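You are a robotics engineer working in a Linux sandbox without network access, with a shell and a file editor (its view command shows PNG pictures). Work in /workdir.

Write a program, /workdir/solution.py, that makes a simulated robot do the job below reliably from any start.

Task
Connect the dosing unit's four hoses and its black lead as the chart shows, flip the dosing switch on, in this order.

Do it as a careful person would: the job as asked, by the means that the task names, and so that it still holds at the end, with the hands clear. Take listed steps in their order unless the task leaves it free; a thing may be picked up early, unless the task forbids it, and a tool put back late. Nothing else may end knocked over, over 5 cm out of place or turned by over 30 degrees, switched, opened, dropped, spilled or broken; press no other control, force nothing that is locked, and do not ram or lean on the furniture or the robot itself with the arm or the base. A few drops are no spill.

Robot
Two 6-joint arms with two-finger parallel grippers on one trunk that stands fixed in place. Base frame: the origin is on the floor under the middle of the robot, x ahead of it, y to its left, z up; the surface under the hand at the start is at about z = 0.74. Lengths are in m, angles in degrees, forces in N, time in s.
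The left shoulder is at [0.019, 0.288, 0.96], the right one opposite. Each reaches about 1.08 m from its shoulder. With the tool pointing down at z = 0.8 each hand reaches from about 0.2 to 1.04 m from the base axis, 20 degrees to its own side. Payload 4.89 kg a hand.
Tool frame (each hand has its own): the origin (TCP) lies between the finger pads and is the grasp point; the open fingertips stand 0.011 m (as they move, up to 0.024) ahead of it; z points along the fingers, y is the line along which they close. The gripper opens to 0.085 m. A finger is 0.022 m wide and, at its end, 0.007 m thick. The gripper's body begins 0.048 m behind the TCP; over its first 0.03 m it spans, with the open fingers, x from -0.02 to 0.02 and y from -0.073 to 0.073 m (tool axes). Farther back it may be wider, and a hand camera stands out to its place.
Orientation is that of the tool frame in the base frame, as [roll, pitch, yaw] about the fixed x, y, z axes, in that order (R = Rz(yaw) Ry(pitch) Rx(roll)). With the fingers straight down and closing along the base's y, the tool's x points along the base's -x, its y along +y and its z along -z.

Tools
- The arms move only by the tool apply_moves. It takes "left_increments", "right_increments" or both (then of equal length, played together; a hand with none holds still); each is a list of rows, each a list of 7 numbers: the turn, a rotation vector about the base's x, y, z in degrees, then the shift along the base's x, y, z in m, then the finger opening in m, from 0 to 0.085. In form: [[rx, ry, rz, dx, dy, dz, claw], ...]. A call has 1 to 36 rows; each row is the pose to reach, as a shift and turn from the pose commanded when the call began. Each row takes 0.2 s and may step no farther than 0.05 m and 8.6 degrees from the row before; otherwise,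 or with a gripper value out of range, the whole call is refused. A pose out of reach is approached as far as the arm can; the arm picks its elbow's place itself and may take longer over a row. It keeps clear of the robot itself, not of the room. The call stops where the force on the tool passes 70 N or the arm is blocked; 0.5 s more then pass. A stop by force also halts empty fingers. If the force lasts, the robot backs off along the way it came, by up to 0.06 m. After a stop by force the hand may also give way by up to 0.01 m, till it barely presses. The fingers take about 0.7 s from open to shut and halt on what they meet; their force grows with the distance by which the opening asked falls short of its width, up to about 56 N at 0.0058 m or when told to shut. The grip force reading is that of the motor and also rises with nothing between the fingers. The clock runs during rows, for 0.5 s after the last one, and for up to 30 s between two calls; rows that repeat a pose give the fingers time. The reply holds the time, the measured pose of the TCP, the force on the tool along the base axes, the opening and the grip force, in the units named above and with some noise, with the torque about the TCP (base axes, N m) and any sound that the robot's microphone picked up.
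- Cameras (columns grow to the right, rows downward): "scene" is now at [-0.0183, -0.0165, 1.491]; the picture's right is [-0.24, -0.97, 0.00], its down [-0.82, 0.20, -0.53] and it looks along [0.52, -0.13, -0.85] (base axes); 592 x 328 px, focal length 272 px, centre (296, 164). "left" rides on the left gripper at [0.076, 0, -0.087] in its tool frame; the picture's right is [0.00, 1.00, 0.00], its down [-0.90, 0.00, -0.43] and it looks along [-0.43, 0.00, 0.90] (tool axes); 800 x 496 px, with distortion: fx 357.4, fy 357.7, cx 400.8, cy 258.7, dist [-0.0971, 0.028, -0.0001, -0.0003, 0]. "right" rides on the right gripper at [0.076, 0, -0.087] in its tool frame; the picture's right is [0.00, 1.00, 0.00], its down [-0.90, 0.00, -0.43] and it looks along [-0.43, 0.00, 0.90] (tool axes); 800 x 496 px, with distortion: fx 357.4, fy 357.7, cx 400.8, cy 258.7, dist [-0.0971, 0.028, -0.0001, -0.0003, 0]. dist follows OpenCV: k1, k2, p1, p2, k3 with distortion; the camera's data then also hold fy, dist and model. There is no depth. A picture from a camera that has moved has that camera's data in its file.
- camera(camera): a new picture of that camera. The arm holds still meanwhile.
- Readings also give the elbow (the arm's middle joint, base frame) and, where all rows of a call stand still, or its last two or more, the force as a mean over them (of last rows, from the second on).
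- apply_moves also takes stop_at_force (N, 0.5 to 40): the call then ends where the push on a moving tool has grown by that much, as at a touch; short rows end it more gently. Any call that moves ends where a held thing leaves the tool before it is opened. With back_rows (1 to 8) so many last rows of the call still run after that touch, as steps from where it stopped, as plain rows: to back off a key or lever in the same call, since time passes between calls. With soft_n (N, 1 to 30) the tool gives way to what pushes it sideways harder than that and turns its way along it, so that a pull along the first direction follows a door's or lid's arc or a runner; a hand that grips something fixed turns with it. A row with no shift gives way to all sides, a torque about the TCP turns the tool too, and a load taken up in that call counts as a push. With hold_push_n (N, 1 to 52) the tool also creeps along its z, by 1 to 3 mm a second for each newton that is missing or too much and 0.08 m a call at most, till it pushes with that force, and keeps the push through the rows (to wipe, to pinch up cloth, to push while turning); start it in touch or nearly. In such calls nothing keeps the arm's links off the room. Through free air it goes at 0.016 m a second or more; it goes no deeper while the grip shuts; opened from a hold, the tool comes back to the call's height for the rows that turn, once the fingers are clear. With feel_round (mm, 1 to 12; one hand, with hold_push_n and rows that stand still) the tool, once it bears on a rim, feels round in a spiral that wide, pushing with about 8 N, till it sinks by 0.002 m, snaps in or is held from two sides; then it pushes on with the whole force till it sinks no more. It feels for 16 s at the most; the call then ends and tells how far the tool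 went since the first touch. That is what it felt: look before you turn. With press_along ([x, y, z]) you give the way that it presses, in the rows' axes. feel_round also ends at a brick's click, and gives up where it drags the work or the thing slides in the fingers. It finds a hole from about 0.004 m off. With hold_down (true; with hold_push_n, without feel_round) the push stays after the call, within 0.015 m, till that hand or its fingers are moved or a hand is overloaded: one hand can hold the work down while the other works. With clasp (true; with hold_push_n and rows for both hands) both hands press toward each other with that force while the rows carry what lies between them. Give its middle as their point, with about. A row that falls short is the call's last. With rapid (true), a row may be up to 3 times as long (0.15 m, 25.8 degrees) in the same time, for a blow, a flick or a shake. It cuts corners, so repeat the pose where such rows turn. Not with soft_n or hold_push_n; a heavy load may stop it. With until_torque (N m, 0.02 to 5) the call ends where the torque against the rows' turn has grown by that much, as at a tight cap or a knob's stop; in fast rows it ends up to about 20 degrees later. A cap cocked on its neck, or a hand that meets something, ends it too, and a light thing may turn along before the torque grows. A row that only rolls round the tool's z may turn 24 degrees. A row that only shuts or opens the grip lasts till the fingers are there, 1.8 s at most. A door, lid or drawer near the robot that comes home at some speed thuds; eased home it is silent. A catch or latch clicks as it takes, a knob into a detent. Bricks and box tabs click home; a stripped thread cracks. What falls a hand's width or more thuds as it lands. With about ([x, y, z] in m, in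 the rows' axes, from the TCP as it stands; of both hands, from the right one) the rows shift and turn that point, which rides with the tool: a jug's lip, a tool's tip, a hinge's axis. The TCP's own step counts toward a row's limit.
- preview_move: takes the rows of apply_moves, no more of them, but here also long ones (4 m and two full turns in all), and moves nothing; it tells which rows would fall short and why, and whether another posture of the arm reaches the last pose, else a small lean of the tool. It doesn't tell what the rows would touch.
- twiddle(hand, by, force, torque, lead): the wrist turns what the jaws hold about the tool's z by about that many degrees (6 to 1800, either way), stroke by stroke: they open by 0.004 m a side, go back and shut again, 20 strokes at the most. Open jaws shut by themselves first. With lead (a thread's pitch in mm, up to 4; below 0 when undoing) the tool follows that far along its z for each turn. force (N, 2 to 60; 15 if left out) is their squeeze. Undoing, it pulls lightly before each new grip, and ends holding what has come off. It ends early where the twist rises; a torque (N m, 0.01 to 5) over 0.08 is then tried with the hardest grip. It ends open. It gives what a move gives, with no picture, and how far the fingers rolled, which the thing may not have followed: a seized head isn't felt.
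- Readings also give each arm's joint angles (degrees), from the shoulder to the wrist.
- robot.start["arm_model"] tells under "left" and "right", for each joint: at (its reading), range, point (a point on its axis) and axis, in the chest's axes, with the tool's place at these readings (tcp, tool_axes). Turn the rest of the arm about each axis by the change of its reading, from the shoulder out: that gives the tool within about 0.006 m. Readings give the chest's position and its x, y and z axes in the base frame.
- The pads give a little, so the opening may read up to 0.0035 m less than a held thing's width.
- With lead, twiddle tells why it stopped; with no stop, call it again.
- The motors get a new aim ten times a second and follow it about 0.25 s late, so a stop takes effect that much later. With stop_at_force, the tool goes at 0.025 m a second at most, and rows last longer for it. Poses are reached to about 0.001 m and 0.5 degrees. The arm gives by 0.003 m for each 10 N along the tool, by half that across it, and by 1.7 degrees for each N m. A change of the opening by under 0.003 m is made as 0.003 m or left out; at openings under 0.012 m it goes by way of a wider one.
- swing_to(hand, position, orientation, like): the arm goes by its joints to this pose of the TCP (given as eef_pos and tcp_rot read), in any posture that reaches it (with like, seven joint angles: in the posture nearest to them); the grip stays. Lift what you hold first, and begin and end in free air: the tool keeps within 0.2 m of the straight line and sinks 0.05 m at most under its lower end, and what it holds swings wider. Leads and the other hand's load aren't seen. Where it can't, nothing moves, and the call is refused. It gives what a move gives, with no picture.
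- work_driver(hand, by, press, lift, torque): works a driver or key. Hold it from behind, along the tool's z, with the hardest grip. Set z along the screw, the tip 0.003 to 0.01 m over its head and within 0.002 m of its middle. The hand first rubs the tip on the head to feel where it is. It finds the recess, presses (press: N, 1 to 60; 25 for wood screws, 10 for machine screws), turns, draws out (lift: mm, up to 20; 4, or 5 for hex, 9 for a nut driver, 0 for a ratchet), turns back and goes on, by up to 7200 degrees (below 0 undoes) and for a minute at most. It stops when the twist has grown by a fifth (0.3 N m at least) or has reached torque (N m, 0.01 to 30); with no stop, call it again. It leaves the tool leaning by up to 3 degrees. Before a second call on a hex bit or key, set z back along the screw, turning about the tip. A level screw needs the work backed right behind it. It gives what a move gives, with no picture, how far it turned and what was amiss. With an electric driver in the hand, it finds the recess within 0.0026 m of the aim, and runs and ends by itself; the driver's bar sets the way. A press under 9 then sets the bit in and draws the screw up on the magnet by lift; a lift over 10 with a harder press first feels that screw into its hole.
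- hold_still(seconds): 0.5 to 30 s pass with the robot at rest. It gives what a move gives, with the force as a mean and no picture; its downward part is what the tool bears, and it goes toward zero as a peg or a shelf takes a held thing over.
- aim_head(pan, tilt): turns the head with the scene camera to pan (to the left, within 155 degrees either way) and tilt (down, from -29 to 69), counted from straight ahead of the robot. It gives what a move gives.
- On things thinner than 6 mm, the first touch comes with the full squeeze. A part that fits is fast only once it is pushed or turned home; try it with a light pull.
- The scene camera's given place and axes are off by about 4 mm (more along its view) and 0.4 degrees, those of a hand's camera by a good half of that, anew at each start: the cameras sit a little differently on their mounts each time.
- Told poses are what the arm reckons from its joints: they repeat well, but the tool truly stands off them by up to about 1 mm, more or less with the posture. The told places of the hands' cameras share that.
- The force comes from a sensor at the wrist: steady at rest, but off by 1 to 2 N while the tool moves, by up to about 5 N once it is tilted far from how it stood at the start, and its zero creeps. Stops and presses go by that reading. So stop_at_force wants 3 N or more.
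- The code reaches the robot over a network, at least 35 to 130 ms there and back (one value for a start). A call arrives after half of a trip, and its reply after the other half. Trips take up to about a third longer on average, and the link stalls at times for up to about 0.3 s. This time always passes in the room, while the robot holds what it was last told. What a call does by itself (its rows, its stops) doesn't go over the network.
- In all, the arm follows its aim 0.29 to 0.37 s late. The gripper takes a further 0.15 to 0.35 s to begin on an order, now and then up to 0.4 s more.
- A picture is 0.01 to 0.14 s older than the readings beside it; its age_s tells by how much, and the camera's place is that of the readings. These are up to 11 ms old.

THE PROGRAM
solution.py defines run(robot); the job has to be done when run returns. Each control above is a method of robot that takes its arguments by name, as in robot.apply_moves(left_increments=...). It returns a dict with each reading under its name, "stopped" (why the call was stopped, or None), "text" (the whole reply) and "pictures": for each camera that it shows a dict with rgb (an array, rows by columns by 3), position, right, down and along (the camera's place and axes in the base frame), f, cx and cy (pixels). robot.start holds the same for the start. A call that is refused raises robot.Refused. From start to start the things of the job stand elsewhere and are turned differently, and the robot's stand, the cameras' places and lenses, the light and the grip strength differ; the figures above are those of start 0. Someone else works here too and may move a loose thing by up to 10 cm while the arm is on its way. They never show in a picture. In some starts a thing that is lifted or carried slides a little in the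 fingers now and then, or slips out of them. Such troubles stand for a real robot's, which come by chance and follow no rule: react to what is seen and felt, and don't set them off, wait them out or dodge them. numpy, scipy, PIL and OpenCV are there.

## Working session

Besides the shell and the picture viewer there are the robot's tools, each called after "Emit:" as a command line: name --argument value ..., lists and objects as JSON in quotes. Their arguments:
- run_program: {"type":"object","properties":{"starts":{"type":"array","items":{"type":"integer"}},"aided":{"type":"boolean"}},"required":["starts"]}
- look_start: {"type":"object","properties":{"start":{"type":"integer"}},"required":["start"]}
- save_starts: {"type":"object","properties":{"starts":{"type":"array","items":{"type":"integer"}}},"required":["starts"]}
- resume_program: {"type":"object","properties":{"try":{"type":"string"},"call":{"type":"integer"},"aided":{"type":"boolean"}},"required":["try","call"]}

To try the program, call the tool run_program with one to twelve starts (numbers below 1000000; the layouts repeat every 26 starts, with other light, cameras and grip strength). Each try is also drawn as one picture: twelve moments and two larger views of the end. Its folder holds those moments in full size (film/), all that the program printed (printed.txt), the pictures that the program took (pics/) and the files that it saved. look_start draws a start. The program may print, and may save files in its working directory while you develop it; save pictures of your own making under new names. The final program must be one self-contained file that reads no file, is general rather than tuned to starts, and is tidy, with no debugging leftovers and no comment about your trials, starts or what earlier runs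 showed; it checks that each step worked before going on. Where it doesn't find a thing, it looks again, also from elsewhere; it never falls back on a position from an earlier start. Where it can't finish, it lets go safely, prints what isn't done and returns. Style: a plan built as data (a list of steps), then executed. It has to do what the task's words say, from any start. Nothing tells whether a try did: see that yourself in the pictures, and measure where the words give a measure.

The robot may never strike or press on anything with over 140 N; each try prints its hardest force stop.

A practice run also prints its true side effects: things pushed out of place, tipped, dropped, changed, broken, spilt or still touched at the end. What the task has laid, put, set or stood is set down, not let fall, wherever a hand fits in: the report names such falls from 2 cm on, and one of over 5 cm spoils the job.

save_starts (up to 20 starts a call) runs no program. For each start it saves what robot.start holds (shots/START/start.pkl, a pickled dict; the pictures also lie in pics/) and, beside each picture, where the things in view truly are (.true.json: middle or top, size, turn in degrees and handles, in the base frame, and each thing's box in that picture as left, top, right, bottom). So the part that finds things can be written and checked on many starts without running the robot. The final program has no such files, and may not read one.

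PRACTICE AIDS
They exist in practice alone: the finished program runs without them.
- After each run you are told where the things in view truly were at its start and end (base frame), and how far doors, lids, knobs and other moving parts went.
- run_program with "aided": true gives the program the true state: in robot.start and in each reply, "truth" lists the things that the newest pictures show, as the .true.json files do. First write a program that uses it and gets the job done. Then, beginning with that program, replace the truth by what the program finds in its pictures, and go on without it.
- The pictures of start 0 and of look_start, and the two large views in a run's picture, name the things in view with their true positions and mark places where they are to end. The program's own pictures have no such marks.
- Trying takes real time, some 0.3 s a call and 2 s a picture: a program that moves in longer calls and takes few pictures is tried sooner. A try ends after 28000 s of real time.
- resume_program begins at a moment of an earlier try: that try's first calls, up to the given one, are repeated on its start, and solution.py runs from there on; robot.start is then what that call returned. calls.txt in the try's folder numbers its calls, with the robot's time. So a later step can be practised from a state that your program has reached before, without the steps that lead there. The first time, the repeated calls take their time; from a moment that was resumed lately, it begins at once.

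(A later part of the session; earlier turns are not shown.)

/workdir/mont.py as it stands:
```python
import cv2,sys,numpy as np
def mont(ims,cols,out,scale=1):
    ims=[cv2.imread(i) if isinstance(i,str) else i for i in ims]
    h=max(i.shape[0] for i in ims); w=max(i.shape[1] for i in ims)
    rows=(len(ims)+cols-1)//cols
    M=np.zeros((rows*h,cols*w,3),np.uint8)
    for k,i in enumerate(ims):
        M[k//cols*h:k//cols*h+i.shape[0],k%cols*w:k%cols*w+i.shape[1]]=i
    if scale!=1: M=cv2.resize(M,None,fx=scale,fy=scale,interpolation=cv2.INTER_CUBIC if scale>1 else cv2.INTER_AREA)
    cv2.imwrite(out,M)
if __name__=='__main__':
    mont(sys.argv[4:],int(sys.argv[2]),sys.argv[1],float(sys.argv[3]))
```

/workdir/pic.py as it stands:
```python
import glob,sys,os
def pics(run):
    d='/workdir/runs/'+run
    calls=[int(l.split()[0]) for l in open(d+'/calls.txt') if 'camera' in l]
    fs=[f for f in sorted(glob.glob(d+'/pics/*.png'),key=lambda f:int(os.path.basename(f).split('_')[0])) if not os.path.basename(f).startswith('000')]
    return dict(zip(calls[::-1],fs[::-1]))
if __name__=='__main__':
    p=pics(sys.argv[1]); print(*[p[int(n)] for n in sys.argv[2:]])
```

```bash
cd /workdir && sed -n '712,823p' runs/025_start12/log.txt | cut -c1-215 | sed -E 's/ rt[0-9]+//' | awk 'NR<=80 || /push|regrip|heard/'; python3 mont.py v/a.png 2 1 $(python3 pic.py 025_start12 $(sed -n '712,823p' runs/025_start12/log.txt | grep "camera left" | sed -E 's/#([0-9]+).*/\1/'))
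```

```text
#551 t1087.8 l [0.504, 0.1418, 0.8041] [179.9, 23.0, 179.7] F[0.3, -0.1, -0.4] w0.0168
#552 t1088.8 l [0.5059, 0.1424, 0.8038] [179.8, 22.9, -179.8] F[-3.2, 0.0, -0.6] w0.0168
#553 t1089.7 l [0.5069, 0.1423, 0.8038] [-179.6, 23.0, -179.6] F[-9.5, 1.3, 0.8] w0.0168
#554 t1090.7 l [0.5096, 0.1424, 0.8037] [179.9, 22.7, 179.8] F[-8.7, -0.3, -0.4] w0.0168
#555 t1091.6 l [0.5135, 0.1425, 0.8031] [179.9, 22.9, 179.9] F[-5.8, 1.9, -0.2] w0.0168
#556 t1092.5 l [0.5173, 0.1426, 0.8037] [-180.0, 23.2, 179.9] F[-3.5, 0.1, -0.7] w0.0168
#557 t1093.5 l [0.5186, 0.1421, 0.803] [-180.0, 22.9, 179.8] F[-7.8, -0.7, -1.0] w0.0168
#558 t1094.4 l [0.5186, 0.1419, 0.8031] [180.0, 22.7, -179.9] F[-17.1, 0.1, 0.6] w0.0168
push left blue -16.2:-0 -12.9:0 -9.8:-0 -8.0:3 -6.9:9 -4.3:8 -0.4:6 3.5:3 4.7:8 4.7:17 [] [0.5297 0.1419 0.7841]
#559 t1095.3 l [0.5188, 0.1419, 0.8029] [179.9, 22.6, -179.9] F[-25.2, 2.3, 1.0] w0.0168
#560 t1096.3 l [0.5202, 0.1428, 0.801] [-176.0, 22.6, -178.6] F[-28.9, 0.2, -1.8] w0.0168
#561 t1097.2 l [0.5203, 0.1438, 0.8005] [-170.7, 22.1, -176.6] F[-35.1, -2.3, -1.8] w0.0163
#562 t1098.1 l [0.5207, 0.1446, 0.7993] [-165.3, 22.3, -174.3] F[-34.8, -1.6, -2.7] w0.0163
#563 t1099.1 l [0.5208, 0.1452, 0.7988] [-160.1, 21.8, -172.4] F[-35.7, -4.4, -3.0] w0.0163
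#564 t1100.0 l [0.5266, 0.1474, 0.7964] [-155.4, 20.8, -170.3] F[-22.1, -0.1, -5.3] w0.0163
#565 t1101.0 l [0.5268, 0.1479, 0.7962] [-153.6, 20.5, -169.9] F[-26.7, -1.3, -4.5] w0.0163
#566 t1101.9 l [0.5271, 0.1473, 0.7965] [-156.1, 21.0, -170.8] F[-35.3, -0.1, -1.5] w0.0163
#567 t1102.8 l [0.5278, 0.1459, 0.7969] [-161.9, 21.7, -172.4] F[-32.4, 0.7, -0.2] w0.0173
#568 t1103.8 l [0.5293, 0.1446, 0.7972] [-167.5, 22.2, -174.5] F[-35.2, 0.5, -0.3] w0.0173
#569 t1104.7 l [0.53, 0.1436, 0.7968] [-172.6, 22.6, -177.1] F[-32.3, -0.3, -3.5] w0.0175
#570 t1105.6 l [0.5313, 0.1423, 0.7966] [-178.7, 23.2, -179.2] F[-34.4, 1.1, -1.1] w0.0173
push left blue 4.7:17 4.8:25 6.3:29(5) 6.3:35(10) 6.9:35(15) 7.0:36(20) 12.7:22(25) 12.9:26(25) 13.2:35(20) 13.9:32(15) 15.4:35(10) 16.1:32(5) 17.5:34 [] [0.5426 0.142  0.7777]
#571 t1106.6 l [0.5311, 0.1427, 0.7964] [-179.7, 24.0, 179.7] F[-5.7, 1.2, -7.0] w0.0173
#572 t1107.5 l [0.5313, 0.1432, 0.7964] [179.7, 23.9, 179.0] F[-3.5, 2.2, -5.3] w0.0168
#573 t1108.4 l [0.5314, 0.143, 0.7966] [179.8, 23.4, 179.3] F[-1.2, 2.5, -3.2] w0.0168
#574 t1110.2 l [0.5314, 0.143, 0.7966] [179.8, 23.3, 179.4] F[-0.2, -0.1, -0.2] w0.03
#575 camera left
regrip [-0.0043  0.0001  0.    ] 0.4007902443408966
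#576 t1112.1 l [0.4997, 0.1421, 0.7962] [179.9, 23.7, 179.9] F[0.6, -0.1, -0.3] w0.03
#577 t1113.6 l [0.4998, 0.142, 0.7963] [179.9, 23.7, 179.9] F[0.2, -0.2, 0.0] w0.0096
#578 t1114.6 l [0.5002, 0.1419, 0.7967] [-179.8, 23.0, -179.9] F[-8.8, 1.1, 0.6] w0.0096
#579 t1115.5 l [0.5022, 0.1419, 0.7962] [-179.9, 22.7, -179.8] F[-10.8, 1.7, 0.5] w0.0096
#580 t1116.4 l [0.5033, 0.1421, 0.7964] [-179.9, 22.4, -180.0] F[-15.6, 0.3, -0.5] w0.0096
#581 t1117.4 l [0.5036, 0.1421, 0.796] [179.6, 22.6, 179.9] F[-23.5, 0.6, 2.5] w0.0096
#582 t1118.3 l [0.5039, 0.1433, 0.7958] [-175.9, 22.6, -178.4] F[-31.4, 0.6, 1.6] w0.0096
#583 t1119.3 l [0.5044, 0.1444, 0.7956] [-171.0, 22.2, -176.7] F[-35.9, 0.2, 1.6] w0.0092
#584 t1120.3 l [0.5052, 0.1457, 0.795] [-165.6, 21.9, -174.9] F[-41.1, -0.3, 1.4] w0.0092
#585 t1121.2 l [0.5055, 0.1465, 0.7944] [-160.5, 21.3, -172.6] F[-50.7, 0.6, 1.8] w0.0096
#586 t1122.2 l [0.5053, 0.1476, 0.794] [-155.0, 20.5, -170.7] F[-60.6, 1.0, 2.2] w0.0096
#587 t1123.1 l [0.5054, 0.1465, 0.7939] [-156.6, 21.2, -170.9] F[-57.0, -0.5, 1.8] w0.0096
#588 t1124.0 l [0.5056, 0.1452, 0.7939] [-162.4, 21.8, -173.1] F[-56.5, -2.3, 0.6] w0.0092
#589 t1125.0 l [0.5057, 0.144, 0.7939] [-167.3, 22.2, -175.0] F[-58.4, 2.1, 1.2] w0.0092
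#590 t1125.9 l [0.5057, 0.1429, 0.7939] [-172.7, 22.9, -177.2] F[-55.4, 0.5, -1.2] w0.0096
#591 t1126.8 l [0.506, 0.1419, 0.7936] [-178.6, 22.8, -179.5] F[-60.9, 4.0, -0.9] w0.0096
push left blue -13.8:-1 -13.6:9 -11.7:11 -10.7:15 -10.4:23 -10.0:31(5) -9.6:36(10) -8.8:41(15) -8.5:50(20) -8.7:60(25) -8.4:57(20) -8.3:56(15) -8.2:58(10) -8.1:55(5) -7.9:61 [] [0.5171 0.1415 0.7746]
#592 t1127.8 l [0.5052, 0.1427, 0.7935] [-179.5, 25.0, -179.8] F[-10.4, 0.2, -8.2] w0.0096
#593 t1128.7 l [0.5055, 0.1425, 0.7942] [-179.7, 24.1, -179.6] F[-4.7, 1.7, -6.6] w0.0096
#594 t1129.6 l [0.5051, 0.1429, 0.7948] [179.6, 23.5, 179.9] F[-2.3, 2.5, -0.4] w0.0096
#595 t1131.0 l [0.5059, 0.1417, 0.7969] [179.7, 24.0, 179.4] F[0.4, -0.1, -0.5] w0.03
#596 camera left
regrip [-0.0245 -0.0016  0.    ] 0.15044830739498138
#597 t1133.3 l [0.453, 0.1432, 0.7915] [-179.9, 23.0, -179.9] F[-0.1, 0.0, -0.5] w0.03
#598 t1134.8 l [0.453, 0.1433, 0.7915] [-179.9, 23.0, -179.9] F[-0.5, 0.3, -0.3] w0.004
#599 t1135.7 l [0.4543, 0.1431, 0.7912] [-179.9, 22.8, -179.9] F[-5.7, 0.3, -0.4] w0.004
#600 t1136.7 l [0.4554, 0.1436, 0.7911] [-180.0, 22.5, -180.0] F[-11.1, 0.8, -0.2] w0.004
#601 t1137.6 l [0.4573, 0.1442, 0.7902] [-179.9, 22.9, 180.0] F[-14.6, 1.7, -0.1] w0.004
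#602 t1138.5 l [0.4586, 0.1441, 0.7894] [-180.0, 22.7, 180.0] F[-19.2, 2.6, -0.2] w0.004
#603 t1139.5 l [0.4623, 0.1459, 0.7902] [-176.2, 23.2, -178.6] F[-14.9, 3.2, -0.1] w0.004
#604 t1140.4 l [0.4666, 0.1465, 0.7904] [-175.3, 23.1, -178.3] F[-13.2, 3.3, -0.3] w0.004
#605 t1141.3 l [0.4702, 0.1474, 0.7904] [-174.6, 23.0, -177.6] F[-11.6, 4.1, 0.1] w0.004
#606 t1142.3 l [0.4732, 0.1481, 0.7902] [-174.6, 23.0, -177.6] F[-11.2, 4.4, -0.4] w0.004
#607 t1143.2 l [0.4761, 0.1489, 0.7903] [-174.3, 23.0, -178.0] F[-10.2, 4.7, 0.1] w0.004
#608 t1144.2 l [0.4784, 0.1483, 0.7911] [-174.5, 22.6, -178.1] F[-13.8, 4.4, 0.1] w0.004
#609 t1145.1 l [0.4802, 0.1482, 0.7915] [-174.6, 22.7, -178.0] F[-16.9, 3.9, -0.1] w0.004
#610 t1146.0 l [0.4818, 0.148, 0.7912] [-174.6, 23.2, -177.8] F[-19.1, 3.0, 1.1] w0.004
#611 t1147.0 l [0.4848, 0.1498, 0.793] [-170.3, 22.7, -176.4] F[-20.9, 2.9, 4.3] w0.004
#612 t1147.9 l [0.4883, 0.1516, 0.7945] [-165.4, 22.6, -174.5] F[-19.7, 3.6, 5.9] w0.004
#613 t1148.8 l [0.4925, 0.1536, 0.7957] [-160.1, 21.9, -172.3] F[-17.9, 4.6, 6.3] w0.004
#614 t1149.8 l [0.4951, 0.1553, 0.7948] [-155.1, 20.7, -170.4] F[-18.7, 4.2, 4.6] w0.004
#615 t1150.7 l [0.4957, 0.1561, 0.7947] [-153.4, 20.3, -170.0] F[-24.0, 4.7, 5.0] w0.004
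#616 t1151.7 l [0.4966, 0.1564, 0.7947] [-153.2, 20.4, -170.2] F[-30.6, 4.9, 3.3] w0.004
#617 t1152.6 l [0.4971, 0.1563, 0.7947] [-153.5, 20.3, -170.4] F[-37.4, 6.2, 4.3] w0.004
#618 t1153.5 l [0.4979, 0.1568, 0.7949] [-153.3, 20.4, -170.0] F[-40.5, 17.5, 5.8] w0.004
#619 t1154.5 l [0.5041, 0.1589, 0.7954] [-153.1, 21.4, -169.5] F[-34.0, 7.5, 2.0] w0.004 heard: snap
push left blue -60.8:0 -59.6:6 -58.6:11 -56.6:14 -55.3:19 -51.5:15(5) -47.2:13(5) -43.6:11(5) -40.6:11(5) -37.7:10(5) -35.5:14(5) -33.7:17(5) -31.9:19(5) -29.0:21(10) -25.5:20(15) -21.3:18(20) -18.8:18(25) -18.3:24(
#620 t1155.4 l [0.501, 0.1604, 0.7963] [-153.2, 21.5, -169.4] F[-15.2, 6.1, 0.5] w0.004
#621 t1156.3 l [0.4985, 0.1599, 0.7972] [-152.8, 21.1, -169.5] F[-9.7, 2.9, -0.3] w0.004
#622 t1157.3 l [0.4967, 0.1602, 0.7976] [-153.0, 20.9, -169.5] F[-6.0, 0.4, -0.4] w0.004
#623 t1158.2 l [0.4956, 0.1603, 0.7972] [-153.0, 20.7, -169.7] F[-5.0, 0.7, 0.4] w0.004
#624 t1160.2 l [0.4949, 0.1612, 0.7961] [-153.2, 20.6, -169.7] F[-3.3, 2.4, -1.5] w0.0304
push right blue 8.5:5 8.4:11 8.8:18 9.5:25(5) 10.0:30(10) 10.1:38(15) 10.6:35(20) 11.2:33(25) 11.7:33(20) 12.5:35(15) 13.0:34(10) 13.3:38(5) 14.1:34 [] [ 0.5391 -0.0597  0.783 ]
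regrip [-0.0028 -0.0007  0.    ] 0.38609829545021057
#647 t1182.7 r [0.5005, -0.0634, 0.7998] [165.6, 22.0, 174.2] F[-31.0, 0.7, 2.2] w0.0096 heard: snap
push right blue -16.9:-0 -17.0:8 -16.9:18 -16.7:24(5) -15.3:29(10) -13.4:31(15) ['heard: snap'] [ 0.5116 -0.0591  0.7813]
```

View /workdir/v/a.png

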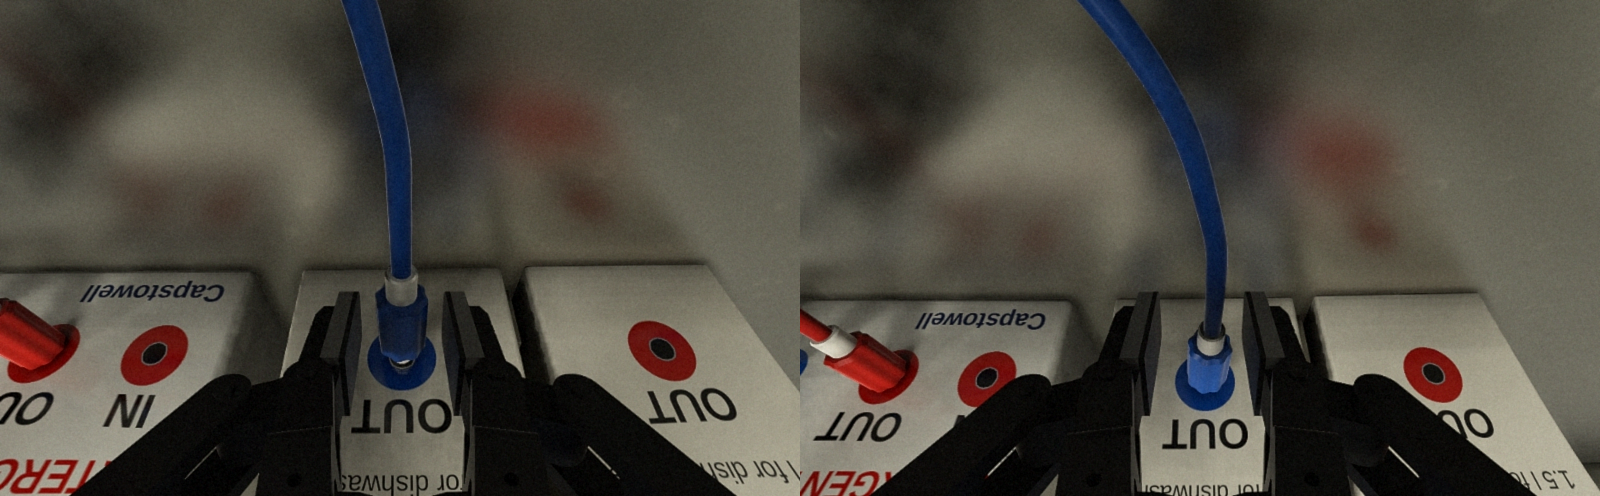

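```bash
cd /workdir && awk '/CONNECTED injector PROBE/{c=1} c' runs/025_start15/log.txt | head -24 | cut -c1-200 | sed -E 's/ rt[0-9]+//'; python3 mont.py v/a.png 2 1 $(python3 pic.py 025_start15 $(awk '/CONNECTED injector PROBE/{c=1} c' runs/025_start15/log.txt | grep "camera" | head -4 | sed -E 's/#([0-9]+).*/\1/'))
```

```text
CONNECTED injector PROBE True
#1437 t3358.3 l [0.4046, 0.0462, 0.9798] [179.8, 22.1, -179.7] F[0.0, 0.3, 1.2] w0.0299 r [0.4094, -0.2941, 0.9803] [-180.0, 21.8, -179.8] F[0.8, 1.4, -0.9] w0.0299
#1438 camera left
#1439 camera right
#1440 t3362.3 l [0.4, 0.4998, 1.0303] [180.0, -0.1, 179.9] F[0.3, 0.1, 0.0] w0.0299 r [0.5649, -0.2131, 0.9428] [179.8, 0.2, 179.9] F[0.7, 0.3, -0.5] w0.0299
#1441 camera right
switch [-0.0003 -0.0006 -0.093 ] 0.21428571428571427 0.864427
#1442 t3364.0 r [0.5649, -0.2142, 0.9007] [-179.7, 0.0, 179.9] F[0.4, 0.7, -0.5] w0.0299
#1443 t3365.9 r [0.5649, -0.2146, 0.8788] [179.8, 0.1, -179.6] F[0.6, 0.2, -0.8] w0.0299
down right [-0.     -0.0003  0.0003]
#1444 t3367.2 r [0.565, -0.2145, 0.8788] [179.8, 0.1, -179.6] F[0.8, 0.4, -0.8] w0.0161
#1445 t3371.2 r [0.5648, -0.2148, 0.8785] [-179.7, -0.3, -93.3] F[-0.1, -1.6, -0.2] w0.0161
#1446 t3372.3 r [0.5646, -0.2138, 0.8783] [-179.9, 0.1, -87.0] F[-1.6, -0.8, 0.2] w0.0161 heard: click
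#1447 t3373.6 r [0.5629, -0.2135, 0.877] [180.0, 0.3, -86.6] F[-4.7, -0.4, -2.1] w0.0299
#1448 t3375.4 r [0.565, -0.2145, 0.9383] [179.6, 0.2, -86.5] F[0.3, -0.2, -1.1] w0.0299
#1449 t3379.5 l [0.4, 0.4998, 1.0303] [179.9, -0.1, 179.9] F[0.2, 0.1, 0.1] w0.0299 r [0.5648, -0.2139, 0.9426] [179.9, 0.1, -180.0] F[1.1, 0.2, -0.5] w0.0299
#1450 camera right
switch [-0.0007 -0.0013 -0.093 ] 82.0 0.67186004
TROUBLE the switch does not point at ON ght_elbow: [0.1449, -0.4009, 1.3762] | left joints allow a turn about the tool's z of: [140.0, -210.0] | right joints allow a turn about the tool's z of: [160.0
#1451 t3381.2 l [0.4001, 0.5005, 1.0295] [-179.6, -0.2, 179.9] F[0.1, 0.0, 0.1] w0.0299 r [0.5657, -0.2129, 0.9433] [-179.6, -0.4, 180.0] F[0.7, 0.4, -0.8] w0.0299
#1452 camera right
switch [-0.001  -0.0005 -0.093 ] 81.0 0.6847939
#1453 t3384.6 r [0.564, -0.2143, 0.9005] [179.9, 0.0, -99.1] F[0.4, 0.7, -0.5] w0.0299
#1454 t3386.7 r [0.5634, -0.2141, 0.8793] [-179.6, 0.1, -99.2] F[0.4, 0.8, -0.5] w0.0299 stopped in row 6 (right hand): the force on the tool changed by as much as was asked; the commanded pose
```

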